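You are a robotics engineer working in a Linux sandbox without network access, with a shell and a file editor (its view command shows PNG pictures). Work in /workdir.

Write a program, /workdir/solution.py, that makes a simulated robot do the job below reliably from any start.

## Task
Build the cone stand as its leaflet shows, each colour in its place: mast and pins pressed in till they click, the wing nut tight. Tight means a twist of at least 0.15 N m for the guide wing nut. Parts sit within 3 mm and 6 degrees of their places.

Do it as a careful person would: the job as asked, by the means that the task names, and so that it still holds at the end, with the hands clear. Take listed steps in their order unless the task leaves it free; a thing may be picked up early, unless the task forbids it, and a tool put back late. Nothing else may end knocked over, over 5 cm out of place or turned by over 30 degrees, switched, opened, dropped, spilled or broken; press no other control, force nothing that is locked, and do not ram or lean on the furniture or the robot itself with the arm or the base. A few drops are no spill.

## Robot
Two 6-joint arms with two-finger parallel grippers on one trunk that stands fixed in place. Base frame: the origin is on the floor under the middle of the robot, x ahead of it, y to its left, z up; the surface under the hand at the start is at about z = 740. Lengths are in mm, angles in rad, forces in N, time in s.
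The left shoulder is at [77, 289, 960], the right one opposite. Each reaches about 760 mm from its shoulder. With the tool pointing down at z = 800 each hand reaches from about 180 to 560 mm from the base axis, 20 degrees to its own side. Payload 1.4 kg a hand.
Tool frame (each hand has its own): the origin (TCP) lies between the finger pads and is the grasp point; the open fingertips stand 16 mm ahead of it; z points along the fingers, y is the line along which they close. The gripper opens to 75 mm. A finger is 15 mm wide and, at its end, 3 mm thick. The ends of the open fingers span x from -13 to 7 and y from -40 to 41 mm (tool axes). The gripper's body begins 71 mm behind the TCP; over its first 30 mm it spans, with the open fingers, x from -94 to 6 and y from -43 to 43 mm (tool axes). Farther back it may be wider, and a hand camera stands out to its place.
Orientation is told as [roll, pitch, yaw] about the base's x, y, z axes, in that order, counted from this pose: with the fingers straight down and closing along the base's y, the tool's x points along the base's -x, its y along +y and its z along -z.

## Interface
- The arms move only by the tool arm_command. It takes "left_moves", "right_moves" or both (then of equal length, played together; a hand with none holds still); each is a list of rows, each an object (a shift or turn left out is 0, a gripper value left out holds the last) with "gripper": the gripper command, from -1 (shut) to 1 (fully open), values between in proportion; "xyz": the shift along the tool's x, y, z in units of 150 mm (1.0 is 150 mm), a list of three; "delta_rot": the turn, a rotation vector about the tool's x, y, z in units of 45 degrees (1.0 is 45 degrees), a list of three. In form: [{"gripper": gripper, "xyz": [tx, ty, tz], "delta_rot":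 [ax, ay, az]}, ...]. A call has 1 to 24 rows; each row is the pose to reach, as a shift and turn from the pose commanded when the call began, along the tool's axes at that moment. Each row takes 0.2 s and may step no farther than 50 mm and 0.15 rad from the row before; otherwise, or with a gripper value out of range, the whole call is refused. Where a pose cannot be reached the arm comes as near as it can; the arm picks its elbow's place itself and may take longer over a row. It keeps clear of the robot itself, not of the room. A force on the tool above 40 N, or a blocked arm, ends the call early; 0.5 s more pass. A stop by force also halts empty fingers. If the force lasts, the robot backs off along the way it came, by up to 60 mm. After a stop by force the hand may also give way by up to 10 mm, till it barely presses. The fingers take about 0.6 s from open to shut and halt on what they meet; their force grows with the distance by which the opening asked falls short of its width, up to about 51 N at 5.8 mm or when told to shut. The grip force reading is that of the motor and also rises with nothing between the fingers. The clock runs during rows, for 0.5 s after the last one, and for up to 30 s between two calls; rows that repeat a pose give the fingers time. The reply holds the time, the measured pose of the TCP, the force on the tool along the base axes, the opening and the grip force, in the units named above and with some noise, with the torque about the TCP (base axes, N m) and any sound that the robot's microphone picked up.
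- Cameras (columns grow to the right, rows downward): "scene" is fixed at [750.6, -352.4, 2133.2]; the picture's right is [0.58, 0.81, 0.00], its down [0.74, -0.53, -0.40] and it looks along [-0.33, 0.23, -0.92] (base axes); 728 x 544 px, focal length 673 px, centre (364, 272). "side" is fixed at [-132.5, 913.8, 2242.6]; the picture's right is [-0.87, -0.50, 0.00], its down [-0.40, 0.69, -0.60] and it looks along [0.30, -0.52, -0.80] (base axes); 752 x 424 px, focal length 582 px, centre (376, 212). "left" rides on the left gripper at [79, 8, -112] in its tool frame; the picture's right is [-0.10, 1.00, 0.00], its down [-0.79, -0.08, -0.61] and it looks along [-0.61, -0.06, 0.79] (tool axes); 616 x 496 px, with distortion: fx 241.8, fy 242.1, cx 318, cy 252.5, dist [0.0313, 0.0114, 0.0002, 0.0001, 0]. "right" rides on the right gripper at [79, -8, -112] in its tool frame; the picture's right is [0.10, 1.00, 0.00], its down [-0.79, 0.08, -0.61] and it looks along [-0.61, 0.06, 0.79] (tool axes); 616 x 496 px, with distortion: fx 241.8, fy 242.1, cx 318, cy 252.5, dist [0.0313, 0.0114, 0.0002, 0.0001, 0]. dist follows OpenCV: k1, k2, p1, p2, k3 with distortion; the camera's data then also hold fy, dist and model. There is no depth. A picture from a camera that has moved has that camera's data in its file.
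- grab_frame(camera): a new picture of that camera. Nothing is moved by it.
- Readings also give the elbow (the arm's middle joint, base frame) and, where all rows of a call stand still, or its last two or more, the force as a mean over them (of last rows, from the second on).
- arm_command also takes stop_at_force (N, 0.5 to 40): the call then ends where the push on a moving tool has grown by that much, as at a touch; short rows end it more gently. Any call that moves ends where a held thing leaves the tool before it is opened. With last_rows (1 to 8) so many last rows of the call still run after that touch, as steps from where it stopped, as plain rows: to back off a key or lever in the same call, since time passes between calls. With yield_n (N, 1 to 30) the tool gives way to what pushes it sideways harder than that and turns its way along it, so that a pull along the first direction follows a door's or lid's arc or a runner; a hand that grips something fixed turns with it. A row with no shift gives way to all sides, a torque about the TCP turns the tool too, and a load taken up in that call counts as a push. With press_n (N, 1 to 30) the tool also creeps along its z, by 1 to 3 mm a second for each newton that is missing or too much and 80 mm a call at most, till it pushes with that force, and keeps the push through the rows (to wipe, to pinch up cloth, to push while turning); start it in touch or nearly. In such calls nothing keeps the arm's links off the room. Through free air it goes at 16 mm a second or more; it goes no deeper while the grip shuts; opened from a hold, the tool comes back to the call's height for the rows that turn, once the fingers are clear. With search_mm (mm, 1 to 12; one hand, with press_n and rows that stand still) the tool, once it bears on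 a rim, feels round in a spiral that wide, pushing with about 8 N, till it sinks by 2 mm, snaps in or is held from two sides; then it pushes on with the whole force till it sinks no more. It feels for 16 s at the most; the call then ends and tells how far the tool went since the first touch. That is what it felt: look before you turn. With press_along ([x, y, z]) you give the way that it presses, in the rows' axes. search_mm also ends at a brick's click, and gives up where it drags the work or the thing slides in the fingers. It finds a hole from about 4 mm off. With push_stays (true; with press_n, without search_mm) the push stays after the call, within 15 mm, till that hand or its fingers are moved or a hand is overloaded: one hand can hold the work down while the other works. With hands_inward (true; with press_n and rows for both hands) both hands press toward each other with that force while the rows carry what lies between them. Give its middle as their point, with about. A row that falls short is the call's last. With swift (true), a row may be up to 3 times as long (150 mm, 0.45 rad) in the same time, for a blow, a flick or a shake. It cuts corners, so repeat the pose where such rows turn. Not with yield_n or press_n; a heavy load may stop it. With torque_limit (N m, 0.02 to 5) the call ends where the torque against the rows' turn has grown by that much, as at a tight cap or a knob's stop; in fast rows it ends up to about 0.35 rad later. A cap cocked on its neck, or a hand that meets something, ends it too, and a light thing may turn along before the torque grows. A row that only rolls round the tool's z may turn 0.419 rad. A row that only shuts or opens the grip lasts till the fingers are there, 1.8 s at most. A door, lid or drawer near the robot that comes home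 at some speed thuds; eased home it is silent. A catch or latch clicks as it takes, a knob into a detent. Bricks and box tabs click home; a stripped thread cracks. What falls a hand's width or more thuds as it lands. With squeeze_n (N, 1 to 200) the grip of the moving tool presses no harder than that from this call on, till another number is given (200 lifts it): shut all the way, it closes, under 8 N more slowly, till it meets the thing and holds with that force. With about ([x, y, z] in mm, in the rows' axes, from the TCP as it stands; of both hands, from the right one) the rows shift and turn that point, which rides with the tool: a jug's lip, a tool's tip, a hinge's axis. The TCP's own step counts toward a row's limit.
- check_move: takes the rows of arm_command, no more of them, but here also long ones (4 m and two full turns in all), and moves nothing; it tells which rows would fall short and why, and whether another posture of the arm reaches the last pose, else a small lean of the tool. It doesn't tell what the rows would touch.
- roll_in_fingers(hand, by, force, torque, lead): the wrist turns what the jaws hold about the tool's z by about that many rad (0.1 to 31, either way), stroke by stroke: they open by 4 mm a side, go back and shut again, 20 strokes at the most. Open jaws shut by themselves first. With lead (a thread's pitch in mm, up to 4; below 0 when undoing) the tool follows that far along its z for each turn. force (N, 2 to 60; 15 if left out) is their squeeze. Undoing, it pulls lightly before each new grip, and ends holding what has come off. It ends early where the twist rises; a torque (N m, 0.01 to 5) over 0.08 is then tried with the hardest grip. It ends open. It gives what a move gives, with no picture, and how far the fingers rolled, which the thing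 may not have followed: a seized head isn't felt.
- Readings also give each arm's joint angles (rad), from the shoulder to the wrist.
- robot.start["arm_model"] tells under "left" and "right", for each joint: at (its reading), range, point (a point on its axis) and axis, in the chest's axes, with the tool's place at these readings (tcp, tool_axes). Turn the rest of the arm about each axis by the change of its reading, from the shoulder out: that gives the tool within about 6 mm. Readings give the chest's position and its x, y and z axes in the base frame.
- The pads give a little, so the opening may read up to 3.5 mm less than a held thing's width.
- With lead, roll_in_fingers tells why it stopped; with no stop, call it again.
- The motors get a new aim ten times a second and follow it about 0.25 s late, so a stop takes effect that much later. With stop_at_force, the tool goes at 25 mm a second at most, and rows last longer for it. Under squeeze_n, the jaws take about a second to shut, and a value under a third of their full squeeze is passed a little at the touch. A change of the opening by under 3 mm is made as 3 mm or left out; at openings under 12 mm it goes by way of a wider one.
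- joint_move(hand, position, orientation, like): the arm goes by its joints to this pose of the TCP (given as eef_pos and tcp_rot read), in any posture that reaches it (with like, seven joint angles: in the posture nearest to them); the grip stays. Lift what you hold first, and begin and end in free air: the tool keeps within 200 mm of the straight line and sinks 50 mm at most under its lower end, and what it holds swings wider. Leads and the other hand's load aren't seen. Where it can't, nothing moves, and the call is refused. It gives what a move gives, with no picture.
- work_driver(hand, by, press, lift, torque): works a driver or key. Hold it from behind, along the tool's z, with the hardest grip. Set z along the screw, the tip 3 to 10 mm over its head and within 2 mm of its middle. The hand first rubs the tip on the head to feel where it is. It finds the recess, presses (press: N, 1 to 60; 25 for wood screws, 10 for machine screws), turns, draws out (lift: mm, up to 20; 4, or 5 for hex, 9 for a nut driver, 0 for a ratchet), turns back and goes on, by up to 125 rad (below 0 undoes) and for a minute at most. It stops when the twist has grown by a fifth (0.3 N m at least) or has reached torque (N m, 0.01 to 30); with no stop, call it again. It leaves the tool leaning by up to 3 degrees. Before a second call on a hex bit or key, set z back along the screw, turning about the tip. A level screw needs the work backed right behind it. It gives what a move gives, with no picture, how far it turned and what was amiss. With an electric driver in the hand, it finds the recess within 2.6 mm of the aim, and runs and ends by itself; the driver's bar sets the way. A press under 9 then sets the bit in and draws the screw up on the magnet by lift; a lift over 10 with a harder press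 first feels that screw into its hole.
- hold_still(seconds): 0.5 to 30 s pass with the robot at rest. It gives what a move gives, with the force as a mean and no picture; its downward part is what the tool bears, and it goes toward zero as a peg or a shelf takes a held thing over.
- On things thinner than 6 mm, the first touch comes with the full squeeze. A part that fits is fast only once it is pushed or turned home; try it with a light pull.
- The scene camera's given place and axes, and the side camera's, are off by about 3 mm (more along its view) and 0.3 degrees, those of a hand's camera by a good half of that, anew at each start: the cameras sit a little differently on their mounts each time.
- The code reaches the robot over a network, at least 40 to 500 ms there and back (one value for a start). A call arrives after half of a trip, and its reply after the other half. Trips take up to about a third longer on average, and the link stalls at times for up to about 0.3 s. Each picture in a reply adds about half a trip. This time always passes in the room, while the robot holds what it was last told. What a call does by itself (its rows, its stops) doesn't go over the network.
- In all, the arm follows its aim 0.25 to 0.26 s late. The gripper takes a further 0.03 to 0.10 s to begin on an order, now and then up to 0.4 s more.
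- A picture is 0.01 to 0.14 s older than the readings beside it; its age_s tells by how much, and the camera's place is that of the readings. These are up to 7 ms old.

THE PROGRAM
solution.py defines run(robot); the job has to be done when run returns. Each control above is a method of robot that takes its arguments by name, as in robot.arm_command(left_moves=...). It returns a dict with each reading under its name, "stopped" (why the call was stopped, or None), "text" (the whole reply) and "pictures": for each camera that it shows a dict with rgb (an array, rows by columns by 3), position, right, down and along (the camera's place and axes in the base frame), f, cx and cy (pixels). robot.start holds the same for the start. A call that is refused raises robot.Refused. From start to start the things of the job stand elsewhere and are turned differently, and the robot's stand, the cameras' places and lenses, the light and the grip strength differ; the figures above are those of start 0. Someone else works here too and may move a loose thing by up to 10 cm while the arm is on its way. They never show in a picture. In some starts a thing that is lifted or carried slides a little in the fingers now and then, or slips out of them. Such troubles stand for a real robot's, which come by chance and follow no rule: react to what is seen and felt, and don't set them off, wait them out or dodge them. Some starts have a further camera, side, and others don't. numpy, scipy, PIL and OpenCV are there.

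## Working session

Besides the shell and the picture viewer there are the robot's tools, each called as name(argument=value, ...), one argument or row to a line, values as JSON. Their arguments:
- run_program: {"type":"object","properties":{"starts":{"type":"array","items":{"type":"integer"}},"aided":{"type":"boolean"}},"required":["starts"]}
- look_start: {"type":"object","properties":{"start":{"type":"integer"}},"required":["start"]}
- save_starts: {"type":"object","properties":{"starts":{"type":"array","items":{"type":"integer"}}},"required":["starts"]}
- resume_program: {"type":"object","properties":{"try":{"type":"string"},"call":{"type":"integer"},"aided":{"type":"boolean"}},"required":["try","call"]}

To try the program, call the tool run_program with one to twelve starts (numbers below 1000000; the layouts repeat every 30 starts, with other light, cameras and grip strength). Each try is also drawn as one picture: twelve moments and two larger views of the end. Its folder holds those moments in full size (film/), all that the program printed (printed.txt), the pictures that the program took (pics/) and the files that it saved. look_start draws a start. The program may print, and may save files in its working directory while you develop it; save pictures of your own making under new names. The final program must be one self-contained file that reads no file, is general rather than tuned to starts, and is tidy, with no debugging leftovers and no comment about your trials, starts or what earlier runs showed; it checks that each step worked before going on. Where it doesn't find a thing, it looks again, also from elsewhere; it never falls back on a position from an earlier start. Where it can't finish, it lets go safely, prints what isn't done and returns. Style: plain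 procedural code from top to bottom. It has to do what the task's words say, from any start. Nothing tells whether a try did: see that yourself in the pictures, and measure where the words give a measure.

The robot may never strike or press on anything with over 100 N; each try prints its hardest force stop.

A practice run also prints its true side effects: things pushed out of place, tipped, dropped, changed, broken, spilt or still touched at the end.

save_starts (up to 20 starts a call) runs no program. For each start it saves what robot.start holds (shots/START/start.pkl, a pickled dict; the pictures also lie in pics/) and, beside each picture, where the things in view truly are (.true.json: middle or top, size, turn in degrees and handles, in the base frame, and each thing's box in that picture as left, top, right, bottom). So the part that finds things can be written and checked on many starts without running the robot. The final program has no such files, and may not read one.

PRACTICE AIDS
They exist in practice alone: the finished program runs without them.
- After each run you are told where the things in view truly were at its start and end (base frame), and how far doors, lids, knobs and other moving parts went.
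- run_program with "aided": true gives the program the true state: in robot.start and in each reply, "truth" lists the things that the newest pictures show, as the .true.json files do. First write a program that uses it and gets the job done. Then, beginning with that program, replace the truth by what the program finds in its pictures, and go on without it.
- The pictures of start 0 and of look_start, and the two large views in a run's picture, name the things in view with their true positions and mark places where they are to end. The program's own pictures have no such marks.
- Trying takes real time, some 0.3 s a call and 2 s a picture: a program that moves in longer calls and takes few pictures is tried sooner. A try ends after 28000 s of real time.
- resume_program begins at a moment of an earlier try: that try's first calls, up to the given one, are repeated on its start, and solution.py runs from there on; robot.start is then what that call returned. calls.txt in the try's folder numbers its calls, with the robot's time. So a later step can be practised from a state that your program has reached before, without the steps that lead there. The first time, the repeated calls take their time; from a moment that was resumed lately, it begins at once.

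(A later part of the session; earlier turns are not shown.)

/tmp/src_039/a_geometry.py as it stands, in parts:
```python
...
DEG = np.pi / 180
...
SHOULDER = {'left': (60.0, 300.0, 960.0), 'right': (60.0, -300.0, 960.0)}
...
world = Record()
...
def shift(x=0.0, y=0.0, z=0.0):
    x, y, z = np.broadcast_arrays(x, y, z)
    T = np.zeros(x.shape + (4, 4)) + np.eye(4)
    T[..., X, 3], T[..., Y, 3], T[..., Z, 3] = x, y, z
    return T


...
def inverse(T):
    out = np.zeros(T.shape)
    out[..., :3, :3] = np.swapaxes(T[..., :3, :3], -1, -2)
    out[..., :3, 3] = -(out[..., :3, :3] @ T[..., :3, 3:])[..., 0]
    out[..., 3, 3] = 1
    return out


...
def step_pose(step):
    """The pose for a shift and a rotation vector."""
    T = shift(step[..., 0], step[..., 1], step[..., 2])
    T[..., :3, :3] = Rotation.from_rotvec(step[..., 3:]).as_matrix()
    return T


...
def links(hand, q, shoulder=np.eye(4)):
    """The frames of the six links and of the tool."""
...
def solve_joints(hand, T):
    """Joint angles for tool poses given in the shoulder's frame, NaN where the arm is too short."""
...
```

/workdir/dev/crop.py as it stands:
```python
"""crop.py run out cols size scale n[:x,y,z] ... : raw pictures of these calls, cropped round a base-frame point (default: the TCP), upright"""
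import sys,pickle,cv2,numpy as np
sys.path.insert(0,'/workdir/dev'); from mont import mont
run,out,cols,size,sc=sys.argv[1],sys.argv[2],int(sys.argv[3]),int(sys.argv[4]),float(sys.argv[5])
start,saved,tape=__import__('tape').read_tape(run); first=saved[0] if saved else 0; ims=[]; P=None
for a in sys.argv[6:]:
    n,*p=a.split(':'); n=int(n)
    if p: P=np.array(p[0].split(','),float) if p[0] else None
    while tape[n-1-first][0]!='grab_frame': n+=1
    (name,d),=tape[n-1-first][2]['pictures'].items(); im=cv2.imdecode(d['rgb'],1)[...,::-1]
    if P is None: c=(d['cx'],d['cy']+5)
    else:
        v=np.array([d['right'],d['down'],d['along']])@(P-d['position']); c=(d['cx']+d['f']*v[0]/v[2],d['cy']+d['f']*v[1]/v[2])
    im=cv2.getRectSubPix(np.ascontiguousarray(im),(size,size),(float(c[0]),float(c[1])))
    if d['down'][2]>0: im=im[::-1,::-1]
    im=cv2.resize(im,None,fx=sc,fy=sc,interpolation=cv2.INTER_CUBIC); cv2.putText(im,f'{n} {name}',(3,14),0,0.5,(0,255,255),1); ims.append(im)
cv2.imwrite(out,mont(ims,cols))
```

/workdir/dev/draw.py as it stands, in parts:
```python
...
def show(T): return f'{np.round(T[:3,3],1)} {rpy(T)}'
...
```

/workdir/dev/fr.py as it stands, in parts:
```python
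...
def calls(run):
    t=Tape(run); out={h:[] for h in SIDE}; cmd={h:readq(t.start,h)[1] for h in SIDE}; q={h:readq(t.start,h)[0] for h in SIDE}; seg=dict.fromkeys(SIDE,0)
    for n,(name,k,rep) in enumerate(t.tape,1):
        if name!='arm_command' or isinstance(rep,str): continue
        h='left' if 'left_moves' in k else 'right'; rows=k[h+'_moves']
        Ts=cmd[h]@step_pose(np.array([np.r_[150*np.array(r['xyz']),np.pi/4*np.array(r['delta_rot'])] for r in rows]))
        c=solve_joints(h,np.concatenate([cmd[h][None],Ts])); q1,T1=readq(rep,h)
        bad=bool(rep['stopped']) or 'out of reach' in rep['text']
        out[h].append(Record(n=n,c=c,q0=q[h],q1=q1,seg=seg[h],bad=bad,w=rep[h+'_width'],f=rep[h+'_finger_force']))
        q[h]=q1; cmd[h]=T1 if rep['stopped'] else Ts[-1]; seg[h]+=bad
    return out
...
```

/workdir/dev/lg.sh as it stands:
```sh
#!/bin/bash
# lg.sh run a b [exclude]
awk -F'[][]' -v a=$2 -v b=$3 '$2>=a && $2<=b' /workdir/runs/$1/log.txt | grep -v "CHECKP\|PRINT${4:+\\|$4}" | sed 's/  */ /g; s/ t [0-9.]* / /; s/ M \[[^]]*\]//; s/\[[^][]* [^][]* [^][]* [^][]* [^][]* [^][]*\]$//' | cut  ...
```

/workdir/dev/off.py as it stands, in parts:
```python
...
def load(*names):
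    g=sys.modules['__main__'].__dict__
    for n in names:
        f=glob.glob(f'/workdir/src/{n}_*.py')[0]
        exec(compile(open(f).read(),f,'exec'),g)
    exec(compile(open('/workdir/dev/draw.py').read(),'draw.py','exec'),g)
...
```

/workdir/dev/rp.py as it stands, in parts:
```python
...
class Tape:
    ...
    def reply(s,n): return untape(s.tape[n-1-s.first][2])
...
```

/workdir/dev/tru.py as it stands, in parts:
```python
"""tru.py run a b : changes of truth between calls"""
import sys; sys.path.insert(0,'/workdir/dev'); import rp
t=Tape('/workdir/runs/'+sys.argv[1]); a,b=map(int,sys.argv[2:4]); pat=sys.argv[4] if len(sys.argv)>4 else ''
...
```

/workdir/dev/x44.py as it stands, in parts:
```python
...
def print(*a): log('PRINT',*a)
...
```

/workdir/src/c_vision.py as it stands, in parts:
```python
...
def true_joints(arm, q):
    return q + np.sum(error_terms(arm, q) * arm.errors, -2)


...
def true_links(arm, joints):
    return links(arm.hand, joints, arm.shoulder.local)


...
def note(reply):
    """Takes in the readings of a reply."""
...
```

```bash
cd /workdir && dev/lg.sh 044_start9 925 975 "\] *[lr] [0-9]\| off " | head -50; python3 dev/crop.py /workdir/runs/044_start9 /tmp/c.png 3 70 5 968:534,24,986 971:534,24,986 974:534,24,986; grep -n "JOINT_LOW\b.*=\|JOINT_HIGH.*=" src/a_geometry.py; sed -n '/^def joint_room/,/^$/p' src/a_geometry.py; python3 - <<'EOF'
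import pickle,numpy as np
np.set_printoptions(precision=3,suppress=True)
for c in pickle.load(open('/tmp/fr_044_start9.pkl','rb'))['left']:
    if 885<=c['n']<=893: print(c['n'],c['q1'][1:4],c['c'][-1][1:4])
EOF
```

```text
[925] fit left wash:0.86/35
[925] in hand [ 3.7 -0.1 1.3] [ 0.1 0.3 -0.1] 
[928] fit left guid:0.53/347 wash:0.81/37
[928] in hand [ 3.7 -0.1 1.3] [ 0.1 0.3 -0.2] 
[928] rel [-3.28 3.22 24.85] 
[931] fit left wash:0.82/37
[931] in hand [ 3.6 -0.1 1.3] [ 0.2 -0.2 -0.3] 
[931] rel [ 1.17 -0.34 18.53] 
[936] sink [ 1.95 -1.75 8.99]
[938] sink [ 2.07 -1.4 8.55]
[941] fit right wash:0.89/8
[941] in hand [ 3.6 -0.1 1.4] [ 0.2 0.1 -0.3] 
[941] rel [ 0.99 -3.77 9.13] 
[944] sink [0.31 0.03 7.76]
[946] sink [ 1.5 -0.89 7.89]
[953] sink [-0.87 -0.59 7.44]
[955] sink [-0.7 -0.47 6.98]
[959] sink [-1.53 -1.05 6.51]
[965] sink [-0.79 0.71 6.04]
[970] home washer 0.51 gain 0.40 
[970] fit left wash:0.53/35
[970] CONFIRM washer 0.53/35 -0.02 [0.4 0.4 6.4] [-2.4 0.1 0.2] 
[972] home washer 0.60 gain 0.53 
[972] fit left wash:0.52/49
[972] CONFIRM washer 0.52/49 0.03 [0.3 0.2 2.6] [-1.8 -0.8 -0.3] 
[974] home washer 0.57 gain 0.51 
[974] fit left guid:0.55/262 wash:0.59/53
[974] CONFIRM washer 0.59/53 -0.12 [0.7 0.5 2.5] [ 0. -0.5 -0. ] 
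[974] RESULT washer True 121
20:JOINT_LOW = np.array([-2.583, -1.535, 0.035, -1.535, 0.035, -2.059])
21:JOINT_HIGH = np.array([3.019, 2.059, 3.054, 1.535, 3.106, 2.059])
def joint_room(q):
    """How far the joints stay from their limits and the arm from being stretched out."""
    room = np.minimum(np.minimum(q - JOINT_LOW, JOINT_HIGH - q).min(-1), 0.4 * (q[..., 2] - 0.35))
    return np.nan_to_num(room, nan=-1.0)

885 [1.325 0.691 0.559] [1.311 0.771 0.491]
886 [1.332 0.684 0.563] [1.319 0.769 0.494]
887 [1.342 0.664 0.568] [1.314 0.77  0.482]
888 [1.339 0.657 0.566] [1.273 0.773 0.477]
889 [1.333 0.648 0.57 ] [1.266 0.775 0.477]
890 [1.313 0.681 0.547] [1.265 0.775 0.476]
891 [1.351 0.651 0.592] [1.314 0.773 0.501]
892 [1.349 0.636 0.58 ] [1.267 0.778 0.471]
893 [1.343 0.627 0.579] [1.267 0.778 0.471]
```

```bash
cd /workdir && sed -n 1,9p src/c_vision.py; sed -n 52,75p src/c_vision.py; cat > /tmp/t9.py <<'EOF'
import sys; sys.path.insert(0,'/workdir/dev'); import rp
np.set_printoptions(precision=3)
run='/workdir/runs/044_start9'; t=ck(run+'/ck_0897.bin'); arm=world.arms['left']; h='left'
def real(q): return solve_joints(h,inverse(shift(*SHOULDER[h]))@true_links(arm,true_joints(arm,q))[6])
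print(show(arm.shoulder.local),arm.errors[:2]/DEG)
note(t.reply(885)); cmd=links(h,arm.q+np.array([0,.02,.012,-.005,0,0]))[6]; arm.slack[:]=0
for n in range(886,894):
    r=t.tape[n-1][1]['left_moves'][-1]; cmd=cmd@step_pose(np.r_[150*np.array(r['xyz']),np.pi/4*np.array(r['delta_rot'])])
    rep=t.reply(n); note(rep); arm.slack[:]=0; c=solve_joints(h,cmd)
    print(n,'read',arm.q[1:4],'cmd',c[1:4],'| real',real(arm.q)[1:4],'cmd',real(c)[1:4],rep['left_joint angles'][1:5],rep['left_elbow'])
EOF
OMP_NUM_THREADS=1 python3 /tmp/t9.py
```

```text
# ---------------------------------------------------------------- the filter: arms, cameras and things

ARM_GUESS = np.array([[0, 0.3, 0.1, 0, 0, 0], [0, 0.05, 0, 0.4, 0.9, 0], [0.12, 0.04, 0.01, 0.02, 0.04, 0.03], [0] * 6]) * DEG
ARM_DOUBT = np.array([[0.4, 0.5, 0.5, 2.5, 2, 2], [0.001, 0.02, 0.04, 0.1, 0.35, 0.1], [0.03] * 6, [0.05, 0.05, 0.06, 0.08, 0.08, 0.08]]) * DEG
PLAY = np.array([0.15, 0.06, 0.04, 0.03, 0.08, 0.04]) * DEG


def error_terms(arm, q):
    """What each row of an arm's errors is multiplied by: offset, sag, play, the rest."""
    return np.stack([1 + 0 * q, weight_torques(arm.hand, q), -arm.slack + 0 * q, 1 + 0 * q], -2)


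def true_joints(arm, q):
    return q + np.sum(error_terms(arm, q) * arm.errors, -2)


def readings_for(arm, joints):
    """What the joints read when they truly stand at these angles."""
    q = 2 * joints - true_joints(arm, joints)
    return q + joints - true_joints(arm, q)


def true_links(arm, joints):
    return links(arm.hand, joints, arm.shoulder.local)


def joints_at(arm, T):
    """The true joint angles that put the tool at T."""
    return solve_joints(arm.hand, inverse(arm.shoulder.local) @ T @ inverse(arm.tool.local))


[ 51.5 301.7 960.7] [-0.1 -0.9  0. ] [[-0.029  0.29  -0.246 -2.956  0.179 -0.002]
 [ 0.     0.059  0.002  0.356  0.908  0.   ]]
886 read [1.332 0.684 0.563] cmd [1.353 0.702 0.557] | real [1.293 0.775 0.468] cmd [1.315 0.791 0.462] [1.333, 0.0, 0.682, 0.564] [207.1, 65.1, 1022.0]
887 read [1.342 0.664 0.568] cmd [1.348 0.702 0.545] | real [1.301 0.759 0.471] cmd [1.31  0.791 0.451] [1.342, 0.0, 0.665, 0.567] [207.1, 65.0, 1020.1]
888 read [1.339 0.657 0.566] cmd [1.307 0.707 0.539] | real [1.298 0.753 0.469] cmd [1.27  0.794 0.447] [1.337, 0.0, 0.661, 0.562] [205.9, 64.9, 1020.9]
889 read [1.333 0.648 0.57 ] cmd [1.301 0.707 0.539] | real [1.29  0.746 0.472] cmd [1.264 0.794 0.446] [1.333, 0.0, 0.648, 0.571] [207.0, 66.0, 1022.1]
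890 read [1.313 0.681 0.547] cmd [1.3   0.707 0.539] | real [1.273 0.773 0.453] cmd [1.262 0.794 0.446] [1.314, 0.0, 0.679, 0.548] [206.0, 67.2, 1026.8]
891 read [1.351 0.651 0.592] cmd [1.349 0.704 0.564] | real [1.308 0.749 0.493] cmd [1.311 0.793 0.469] [1.346, 0.0, 0.661, 0.585] [207.0, 65.1, 1018.9]
892 read [1.349 0.636 0.58 ] cmd [1.301 0.709 0.533] | real [1.306 0.737 0.48 ] cmd [1.264 0.797 0.441] [1.349, 0.0, 0.635, 0.581] [208.1, 65.0, 1018.1]
893 read [1.343 0.627 0.579] cmd [1.301 0.709 0.533] | real [1.298 0.729 0.479] cmd [1.264 0.797 0.441] [1.346, 0.0, 0.623, 0.579] [207.0, 65.1, 1019.0]
```

```bash
cd /workdir; wc -l src/*.py
```

```text
   163 src/a_geometry.py
   256 src/b_shapes.py
   733 src/c_vision.py
   304 src/d_motion.py
   242 src/e_survey.py
   203 src/f_grasp.py
   452 src/g_job.py
   222 src/h_nut.py
    48 src/i_run.py
  2623 total
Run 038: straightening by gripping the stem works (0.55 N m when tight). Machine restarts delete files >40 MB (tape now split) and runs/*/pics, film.
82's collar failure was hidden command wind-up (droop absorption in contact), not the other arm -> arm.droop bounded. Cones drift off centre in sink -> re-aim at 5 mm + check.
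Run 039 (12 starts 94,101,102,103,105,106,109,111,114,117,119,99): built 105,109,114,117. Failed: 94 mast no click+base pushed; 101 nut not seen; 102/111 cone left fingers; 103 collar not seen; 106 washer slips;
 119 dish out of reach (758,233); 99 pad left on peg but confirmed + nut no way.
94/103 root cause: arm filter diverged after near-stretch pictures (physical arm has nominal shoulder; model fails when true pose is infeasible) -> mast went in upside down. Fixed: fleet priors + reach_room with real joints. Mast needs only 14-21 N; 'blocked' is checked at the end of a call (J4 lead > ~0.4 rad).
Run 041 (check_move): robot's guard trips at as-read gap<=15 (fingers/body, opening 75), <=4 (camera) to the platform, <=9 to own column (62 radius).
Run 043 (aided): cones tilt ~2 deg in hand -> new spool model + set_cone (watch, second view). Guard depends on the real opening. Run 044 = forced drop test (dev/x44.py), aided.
```

```bash
cd /workdir; cat src/e_survey.py src/f_grasp.py
```

```text
# ---------------------------------------------------------------- finding everything

FAN = np.arange(-12, 13, 3) * DEG
ENOUGH = {'table': -1, 'leaflet': -1, 'rack': 0.25, 'nut': 0.35, 'dish': 0.6, 'white': 0.55, 'base': 0.65}
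LOOSE = ('holder',) * 3 + ('dish',) * 3 + CONE_COLOURS + ('collar',)


def middle_of(thing):
    return apply(pose(thing), thing.model.middle[None])[0]


def level_axes(thing):
    """The base's axes at the thing's middle, counted in the thing's frame."""
    return inverse(pose(thing)) @ shift(*middle_of(thing))


def find(thing, pictures, centre, radius, **options):
    """Searches for the thing and, if it is seen well enough, takes its pose into the filter."""
    thing.local = None
    guesses = search(thing, pictures, np.array(centre, float), radius, **options)
    guesses = [guess for guess in guesses if guess[0] > max(ENOUGH.get(thing.kind, 0.5), guesses[0][0] - 0.1)]

    def quality(guess):
        put_seen(thing, *guess[1:], pictures[-1].camera)
        return fit(pictures[-1:], [thing], trial=True).get(thing, (0.5, 0))[0]

    rated = [(guess, quality(guess)) for guess in guesses]
    rated = [(guess[0] + 0.5 * fits, guess) for guess, fits in rated if fits > 0.4 or thing.model.deck]
    thing.local, thing.misses = None, 0
    if rated:
        put_seen(thing, *max(rated, key=lambda entry: entry[0])[1][1:], pictures[-1].camera)
        fit(pictures[-1:], [thing])
    return bool(rated)


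def find_missing(pictures):
    """Searches the pictures for everything whose place is not known."""
    middle = pose(world.base)[:3, 3]
    for thing in world.things:
        if thing.local is None and thing.kind in ('board', 'rack'):
            find(thing, pictures, middle + ((-60, -290, 0) if thing.kind == 'board' else (-160, 0, 0)), 100, yaws=FAN)
            if thing.local is not None and thing.kind == 'board':
                stock_board(thing)
        elif thing.local is None and thing.kind in LOOSE + ('mast', 'guide'):
            find(thing, pictures, middle + (60, -20, 0), (330, 480), rests=thing.model.rests[:1])


def put_on_perch(thing):
    """Takes the thing to be on the peg, or in the seat, where it was left."""
    put(thing, thing.perch.local, doubt((1.2, 1.2, 0.5), 0.7), thing.perch.parent)
    attach(thing, None)


def stock_board(board):
    """Pins, pads and washer have their places on the board."""
    for kind, x, spread, z in (('pin', 135, 68, 22), ('pad', -30, 72, 17), ('washer', -110, 0, 17)):
        for y in {-spread, 0, spread}:
            thing = add_thing(kind)
            thing.perch = Record(parent=board, local=shift(x, y, z))
            put_on_perch(thing)


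def first_look():
    """Finds what a picture from above shows."""
    world.base = add_thing('base')
    for _ in range(4):
        pictures = photograph('scene')
        if find(world.base, pictures, (500, 0), (170, 230), yaws=FAN):
            break
    else:
        raise Trouble('the base is not to be seen')
    middle = pose(world.base)[:3, 3]
    table = add_thing('table')
    find(table, pictures, middle + (165, -215, 0), 48, yaws=[0.0])
    add_thing('neighbours', np.eye(4), parent=table)
    find(add_thing('leaflet'), pictures, middle + (250, 0, 0), (70, 90), yaws=FAN)
    for kind in ('board', 'rack', 'mast', 'guide', 'nut') + LOOSE:
        add_thing(kind)
    find_missing(pictures)


def relocate(fixture):
    """Moves the base, board or rack, with what stands on it, to where a picture from above shows it clearly better."""
    scene, now = photograph('scene'), pose(fixture)
    guesses = search(fixture, scene, middle_of(fixture), 110, yaws=np.arctan2(now[Y, X], now[X, X]) + 2 * FAN)
    fixture.misses = 0
    log('RELOCATE', fixture.kind, guesses[0][0], match(scene, fixture.model, now[None]))
    if guesses[0][0] > match(scene, fixture.model, now[None])[0] + 0.1:
        put_seen(fixture, *guesses[0][1:], scene[0].camera)
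        fit(scene, [fixture])
        for thing in known():
            if thing.perch and thing.perch.parent is fixture:
                put_on_perch(thing)


def review(pictures):
    """Fits the pictures, and counts how often in a row a thing has not shown where it should. Returns what was seen."""
    verdicts = fit(pictures)
    for thing, (quality, amount) in verdicts.items():
        if amount < 15 or thing.kind == 'finger' or thing.parent is not None:
            continue
        thing.misses = (thing.misses + (quality < 0.4)) * (quality < 0.55)
        if quality < 0.55:
            loosen(thing, doubt((1, 1, 0), (0, 0, 50 / thing.model.radius)), level_axes(thing))
        if thing.model.deck and thing.misses > 1:
            relocate(thing)
    return {thing for thing, (quality, amount) in verdicts.items() if quality > 0.45 and amount > 8}


def look_from_near(point, distance, unlike=(), steep=1.0):
    """Like look_at, with the nearer hand or else with the other one."""
    for hand in sorted(SIDE, key=lambda hand: -SIDE[hand] * point[Y]):
        make_way(world.arms[hand])
        picture = look_at(world.arms[hand], point, distance, unlike, steep)
        if picture:
            return picture
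    return None


def good_distance(thing):
    return np.clip(95 + 2 * thing.model.radius, 135, 270)


def look_closely(thing, unlike=()):
    """Fits the thing's pose to a close picture from aslant. Returns that picture if the thing shows well in it."""
    picture = look_from_near(middle_of(thing), good_distance(thing), unlike, steep=0.8)
    if not picture:
        return None
    fit([picture], [other for other in known() if other is not thing])
    home_in(thing, [picture], doubt(1.2, min(8, 200 / thing.model.radius)), shift(*thing.model.middle))
    quality, amount = fit([picture], [thing]).get(thing, (0, 0))
    return picture if quality > (0.6 if thing.kind == 'nut' else 0.5) and amount > 35 else None


def examine(thing, point, radius):
    """Searches for a small thing from close above. A second picture, from the side, confirms it and tells how it leans."""
    thing.local = None
    above = look_from_near(point, max(good_distance(thing) + 15, 2.2 * radius), steep=0.85 if thing.model.middle[Z] > 20 else 1)
    if above:
        review([above])
    if above and find(thing, [above], point, radius, seeds=10):
        loosen(thing, doubt(0.5, min(5, 120 / thing.model.radius)), shift(*thing.model.middle))
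        if look_closely(thing, [above.direction]):
            return True
    thing.local = None
    return False


def hunt(thing, everywhere):
    """Finds a lost thing: on its perch, at the likeliest spots in a picture from above, or else by going over the table."""
    log('HUNT', thing.kind)
    if thing.local is not None:
        thing.last_seen = middle_of(thing)
    thing.misses = 0
    if thing.perch:
        put_on_perch(thing)
        picture = look_closely(thing)
        if picture and look_closely(thing, [picture.direction]):
            return True
    thing.local = None
    for arm in world.arms.values():
        fold(arm, PARKED[0])
    scene = photograph('scene')
    review(scene)
    middle = pose(world.base)[:3, 3]
    centre, radius = (middle + (0, -260, 0), (330, 260)) if thing.last_seen is None else (thing.last_seen, 160)
    area = (middle + (60, -20, 0), (330, 480)) if everywhere and thing.kind != 'nut' else (centre, radius)
    if thing.kind in LOOSE and find(thing, scene, *area, seeds=12) and look_closely(thing):
        return True
    thing.local, spots = None, []
    for _, T, _ in search(thing, scene, *area, rests=thing.model.rests[:2], seeds=25):
        spot = apply(T, thing.model.middle[None])[0]
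        if len(spots) < 3 and all(np.linalg.norm(spot - other) > 60 for other in spots):
            spots.append(spot)
    sweep = apply(pose(*known('table')), np.array([(x, -y, 0) for x in range(70, 521, 150) for y in range(62, 813, 150)]))
    sweep = sweep[np.argsort(np.linalg.norm(sweep - centre, axis=1))][:None if everywhere else 1]
    found = any(examine(thing, *where) for where in [(spot, 35) for spot in spots] + [(spot, 90) for spot in sweep])
    thing.perch = None if found else thing.perch
    return found


def match_ends(mast, pictures):
    """The mast's sides tell neither where it ends nor which way it points, so its ends are matched. Returns the change."""
    changes = np.vstack([way @ shift(z=np.arange(-70, 71)) for way in (UPRIGHT, shift(z=MAST_LENGTH) @ UPSIDE_DOWN)])
    for picture in pictures:
        mark_taken(picture, ())
    scores = match(pictures, MODELS['mast ends'], pose(mast) @ changes)
    log('ENDS', *['%.2f@%d' % (s.max(), s.argmax() - 70) for s in scores.reshape(2, -1)])
    attach(mast, None, changes[scores.argmax()])
    loosen(mast, doubt((0, 0, 1), 0))
    return changes[scores.argmax()]


def check_mast(mast):
    """Looks at both ends of the mast from close by, till they are where they are thought to be."""
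    for _ in range(3):
        pictures = []
        for end in apply(pose(mast), np.outer((-8, MAST_LENGTH + 8), (0, 0, 1))):
            picture = look_from_near(end, 160)
            if picture:
                review([picture])
                pictures.append(picture)
        if not pictures or abs(match_ends(mast, pictures)[Z, 3]) < 5:
            return


def take_stock(kind):
    """Finds again whatever is no longer where it was. Returns the parts of this kind that are at hand."""
    review(photograph('scene'))
    for thing in world.things:
        if thing.misses > 1 and not thing.built and not thing.caught:
            hunt(thing, everywhere=False)
    parts = [thing for thing in world.things if thing.kind == kind and not thing.built]
    if all(part.local is None for part in parts) and not any(hunt(part, everywhere=True) for part in parts[:1]):
        raise Trouble(f'no {kind} is to be seen')
    if kind == 'mast' and not parts[0].perch:
        check_mast(parts[0])
    return [part for part in parts if part.caught] or [part for part in parts if part.local is not None]


def survey():
    """Folds the arms away, finds the things from above and lets each hand's camera learn its arm's errors."""
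    for arm in world.arms.values():
        start = true_joints(arm, arm.q)
        folded = np.r_[start[0], PARKED[1:]]
        play(arm, np.vstack([between(arm, start, folded, 36, 0.11), between(arm, folded, PARKED, 36, 0.11)]))
    first_look()
    middle = pose(world.base)[:3, 3]
    for hand, arm in world.arms.items():
        make_way(arm)
        directions = []
        for offset, distance in (((-20, 130, 0), 360), ((60, 240, 0), 280), ((-120, 100, 0), 260)):
            picture = look_at(arm, middle + np.array(offset) * (1, SIDE[hand], 1), distance, directions)
            if picture:
                directions.append(picture.direction)
                review([picture])
                find_missing([picture])
    for thing in world.things:
        if thing.local is None and thing.kind in LOOSE + ('mast', 'guide'):
            thing.misses = 2


# ---------------------------------------------------------------- ways to hold the parts

def grips(points, pitches, ahead, width, spare, yaws=(0,), best=20, cost=0.0, axes=UPRIGHT):
    """Grips on points of the part that lie so far ahead of the TCP. Rows of (tool pose, ahead, width, opening, cost)."""
    return [(shift(*point) @ axes @ tool_pose((0, 0, 0), yaw * DEG, pitch * DEG) @ shift(-0.1 * ahead, 0, -ahead),
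             ahead, width, width + 2 * spare, cost + abs(pitch - best) / 100 + 0.03 * i)
            for i, point in enumerate(points) for yaw in yaws for pitch in pitches]


def spins(count):
    return turn(Z, np.arange(count) * 2 * np.pi / count)


def handling(holds, alike, squeeze, lift, entry, leeway=2.0, picks=None, press=0.0, slack=0.8, short=0.0, enough=5.0, pinch=0.0):
    """Alike are the turns that leave the part the same, picks those by which a grip may be turned to pick it up.
    Lift frees the part from its peg, entry is how far it slides into its place, and press the force that it may need there.
    The hand can bring it to so far short of its place; from enough over that it finds its way by itself.
    A soft part is held with the fingers open by pinch."""
    poses, aheads, widths, openings, costs = map(np.array, zip(*holds))
    return Record(poses=poses, aheads=aheads, widths=widths, openings=openings, costs=costs, alike=alike, squeeze=squeeze, lift=lift,
                  entry=entry, leeway=leeway, picks=alike if picks is None else picks, press=press, slack=slack, short=short, enough=enough, pinch=pinch)


STEEP = range(-30, 66, 5)
ALL_ROUND = [*range(-120, -30, 10), *range(-30, 96, 5), 100, 110, 120]
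FLIPPED = shift(z=14) @ UPSIDE_DOWN
SPOOL = handling(grips([(0, 0, 92)], ALL_ROUND, 2, 47, 12), spins(24), 20, 15, 70, slack=1.5, enough=21)
HANDLING = {
    'mast': handling(grips([(0, 0, z) for z in (85, 100, 115, 135, 150)], [-90, -70, *range(45, 96, 5)], 7, 10, 9, best=60), spins(4), 200, 45, 35,
                     picks=np.vstack([spins(4) @ turn(Z, roll * DEG) for roll in (0, -8, 8, -16, 16)]), press=30),
    'collar': handling(grips([(0, 0, 9)], range(0, 101, 5), 10, 26, 8, best=45), spins(4), 12, 15, 45,
                       picks=np.vstack([way @ spins(4) @ turn(Z, off * DEG) for way in (UPRIGHT, FLIPPED) for off in (0, -14, 14)])),
    'pin': handling(grips([(0, 0, 42), (0, 0, 60)], ALL_ROUND, 3, 5.8, 10), spins(24), 200, 25, 12, press=30),
    'dish': handling(grips([(0, 0, 12.5)], STEEP, 11, 17.4, 9), spins(24), 30, 15, 78, enough=23),
    'pad': handling(grips([(0, 0, 3)], STEEP, 8, 55, 6), spins(24), 30, 15, 68, leeway=1.2, slack=1.5, short=7, enough=2, pinch=50.5),
    'holder': handling(grips([(0, 0, 38)], ALL_ROUND, 5, 36.6, 10), spins(24), 25, 15, 62, enough=18),
    'gold': SPOOL, 'blue': SPOOL, 'white': SPOOL,
    'guide': handling(grips([(0, 0, 8)], STEEP, 9, 20, 8, yaws=(0, 180))
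                      + grips([(-32, 0, 5), (-48, 0, 5)], STEEP, 10, 12, 8, yaws=(0, 180), cost=0.6), spins(1), 200, 25, 22, enough=6.5),
    'washer': handling([grip for pitch in STEEP for grip in grips([(0, 0, 2 + abs(pitch) / 35)], [pitch], 10.2, 18, 7)],
                       spins(24), 7, 15, 9, leeway=1.0, enough=6.5),
    'nut': handling([grip for spare, cost in ((6, 0), (3.5, 0.5))
                     for grip in grips([(0, 0, 12)], range(-90, 161, 10), 9, 34.7, spare, (90,), 30, cost)]
                    + grips([(0, 0, 4.4)], range(-30, 61, 10), 14, 9.5, 6.5, (0, 180), 20, 3, LYING), spins(2), 30, 15, 8),
}
REACH_IN = 40.0
LET_GO = 8.0


def make_seat(kind, parent, local):
    """A place for a part, with the turns that will do there and the moves for which the hand needs room."""
    how = HANDLING[kind]
    return Record(kind=kind, parent=parent, local=local, turn=UPRIGHT, turns=dict.fromkeys(SIDE, how.alike),
                  moves=shift(z=np.array([how.entry / 2, how.entry + 13])))


def seat_pose(seat):
    return pose(seat.parent) @ seat.local


def floor_lift(thing, T, tools, openings):
    """How far the tool must be raised for the fingertips to stay on the floor on which the thing lies at T."""
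    underside = apply(T, thing.model.skin)[:, Z].min()
    lying = underside < floor_under(apply(T, thing.model.middle[None]), *known('rack'))[0] + 3
    tips = apply(tools, np.array([(-3, 0, 16), (6, 0, 16)]))[..., Z].min(-1) - abs(tools[..., Z, Y]) * (openings / 2 + 3.4)
    return lying * np.clip(underside + 0.8 - tips, 0, 10)


def holds_at(arm, thing, T, turns, moves, poses, openings, caution, press=0.0):
    """For each of these grips, the cost of holding the thing at T, turned in the best of these ways, and of moving it on."""
    if not len(turns):
        return Record(costs=np.full(len(poses), np.inf), turns=poses)
    kept = thing.local, thing.parent
    thing.local, thing.parent = T, None
    openings = np.tile(openings, len(turns))
    tools = (T @ turns[:, None] @ poses).reshape(-1, 4, 4)
    tools = shift(z=floor_lift(thing, T, tools, openings)) @ tools
    way = np.stack([tools @ shift(z=-back) for back in (0, REACH_IN / 2, REACH_IN)]
                   + [shift(*T[:3, 3]) @ move @ shift(*-T[:3, 3]) @ tools for move in moves])
    room, slopes = reach_room(arm, way).min(0), abs(tools[:, Z, Y])
    gaps = np.where((room > 0.01 + 0.03 * caution) & (slopes < 0.55), 40.0, -10.0)
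    for i, tried in enumerate(way):
        for opening in np.unique(openings):
            left = (gaps > 2 * caution - 2) & (openings == opening)
            if left.any():
                gaps[left] = np.minimum(gaps[left], hand_gaps(arm, tried[left], opening, (thing,) * (i > 2), False, 4 + 4 * caution))
    thing.local, thing.parent = kept
    joints = joints_at(arm, tools)
    bends = press / 1000 * np.linalg.norm(jacobian(arm.hand, joints)[:, Z] / STIFFNESS, axis=1)
    costs = (0.04 / (abs(room) + 0.03) + 1.5 / (np.maximum(gaps, 0) + 2) + 0.2 * abs(joints[:, 5]) + 2 * slopes
             + 6 * np.maximum(bends - 0.42, 0))
    costs = np.where(gaps > 2 * caution - 2, costs + world.variety * world.random.random(len(costs)), np.inf).reshape(len(turns), -1)
    return Record(costs=costs.min(0), turns=turns[costs.argmin(0)])


def lift_for(thing):
    return HANDLING[thing.kind].lift + thing.caught * HANDLING[thing.kind].entry


def pick_holds(thing, T, caution):
    how = HANDLING[thing.kind]
    return {hand: holds_at(arm, thing, T, how.picks, [shift(z=lift_for(thing))], how.poses, how.openings, caution)
            for hand, arm in world.arms.items()}


def seat_holds(thing, seat, caution):
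    how = HANDLING[thing.kind]
    return {hand: holds_at(arm, thing, seat_pose(seat), seat.turns[hand], seat.moves, how.poses, how.widths + LET_GO, caution, how.press)
            for hand, arm in world.arms.items()}


def present_hold(arm, T, turns, moves, caution):
    """The cost of bringing the load to T as it truly sits in the fingers, and the turn that suits best, or None."""
    holds = holds_at(arm, arm.load, T, turns, moves, inverse(arm.load.local)[None], [arm.width + LET_GO], caution)
    return Record(cost=holds.costs[0], turn=holds.turns[0]) if np.isfinite(holds.costs[0]) else None


def best_hold(thing, here, there, how=None):
    """The cheapest hand and grip that will do at both places, or None."""
    how = how or HANDLING[thing.kind]
    choices = [(here[hand].costs + there[hand].costs + how.costs, hand) for hand in SIDE]
    costs, hand = min(choices, key=lambda choice: choice[0].min())
    i = costs.argmin()
    if np.isfinite(costs[i]):
        return Record(cost=costs[i], thing=thing, arm=world.arms[hand], how=how, grip=i, pick=here[hand].turns[i])
    return None


def free_spots(thing):
    """Spots on the table where the thing could be put down, those with the most room for a hand first."""
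    reach = min(thing.model.radius, 45)
    x, y = np.meshgrid(np.arange(230, 620, 15), np.arange(-480, 481, 15))
    spots = np.c_[x.ravel(), y.ravel(), np.full(x.size, TABLE + 6)]
    around = spots + (1.5 * reach + 10) * round_about(8)[:, None]
    floors = floor_under(around)
    spots[:, Z] = floors[0] + 6
    spots = spots[on_table(around).all(0) & (np.ptp(floors, axis=0) == 0) & (floors[0] < TABLE + 10)]
    others = [other for other in known() if other.kind != 'table' and other is not thing]
    skins = np.vstack([apply(pose(other), other.model.skin) for other in others])
    low, high = (cKDTree(skins[skins[:, Z] > TABLE + z]).query(spots + (0, 0, 1.5 * z))[0] for z in (10, 60))
    handy = 2 * np.minimum(low - reach, 45) + 0.5 * np.minimum(high, 200) - 0.2 * abs(np.hypot(spots[:, X] - 60, abs(spots[:, Y]) - 300) - 320)
    chosen = []
    for spot in spots[np.argsort(-handy)]:
        if len(chosen) < 12 and all(np.linalg.norm(spot - other) > 70 for other in chosen):
            chosen.append(spot)
    return chosen


def resting_poses(thing, spot):
    """The ways to lay the thing on that spot. Each comes with the poses in which it may come to rest."""
    shape = thing.model
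    for rests in shape.layings:
        for yaw in np.arange(0, 360 // (shape.repeats or 360) if rests[0] is UPRIGHT else 360, 30) * DEG:
            poses = [laid_down(thing, shift(*spot) @ turn(Z, yaw) @ rest @ shift(*-shape.middle)) for rest in rests]
            skin = apply(poses[0], shape.skin)
            if ball_gaps(None, skin[None], 0.0, (thing, *known('table', 'board')), other=False)[0] > 12 and on_table(skin).all():
                yield poses


def plan_stop(thing, first_leg, seat, caution):
    """A place on the table from which the thing can be taken to its seat, in one leg or else in two.
    first_leg tells the hold by which it gets to a place. Returns that hold and the place, or None."""
    there = seat_holds(thing, seat, caution)
    if not any(np.isfinite(holds.costs).any() for holds in there.values()):
        return None
    stops, plans = [], []
    for count, spot in enumerate(free_spots(thing)):
        for poses in resting_poses(thing, spot):
            holds = [pick_holds(thing, T, caution) for T in poses]
            first, lasts = first_leg(poses[0], holds[0]), [best_hold(thing, here, there) for here in holds]
            last = sum(last.cost if last else 20 for last in lasts) / len(lasts)
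            stops.append(Record(pose=poses[0], holds=holds[0], first=first, last=last))
            if first and lasts[0]:
                plans.append((first.cost + last, first, poses[0]))
        if plans and count >= 2 and min(plan[0] for plan in plans) < 10:
            break
    if not plans:
        plans = [(stop.first.cost + onward.last, stop.first, stop.pose) for stop in stops if stop.first
                 for onward in stops if onward.last < 20 and best_hold(thing, stop.holds, onward.holds)]
    return min(plans, key=lambda plan: plan[0])[1:] if plans else None


def plan_pick(things, seat):
    """The hold that takes one of the things to the seat or, if none does that, to a place from which one does.
    Less room is put up with only where there is no other way. With no way at all, the things there are looked for anew."""
    for caution in (1, 0.5, 0):
        there = seat_holds(things[0], seat, caution)
        heres = [pick_holds(thing, pose(thing), caution) for thing in things]
        direct = [hold for hold in (best_hold(thing, here, there) for thing, here in zip(things, heres)) if hold]
        if direct:
            return min(direct, key=lambda hold: hold.cost)
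        cheapest = [min(holds.costs.min() for holds in here.values()) for here in heres]
        thing, here = things[np.argmin(cheapest)], heres[np.argmin(cheapest)]
        if caution < 1 and np.isfinite(min(cheapest)):
            plan = plan_stop(thing, lambda T, holds: best_hold(thing, here, holds), seat, caution)
            if plan:
                return plan[0]
    for other in known(*LOOSE, seat.kind):
        if not other.built and min(np.linalg.norm(middle_of(other) - middle_of(thing)) for thing in things) < 100:
            other.misses = 2
    raise Trouble(f'no way to take the {seat.kind} to its place')
```

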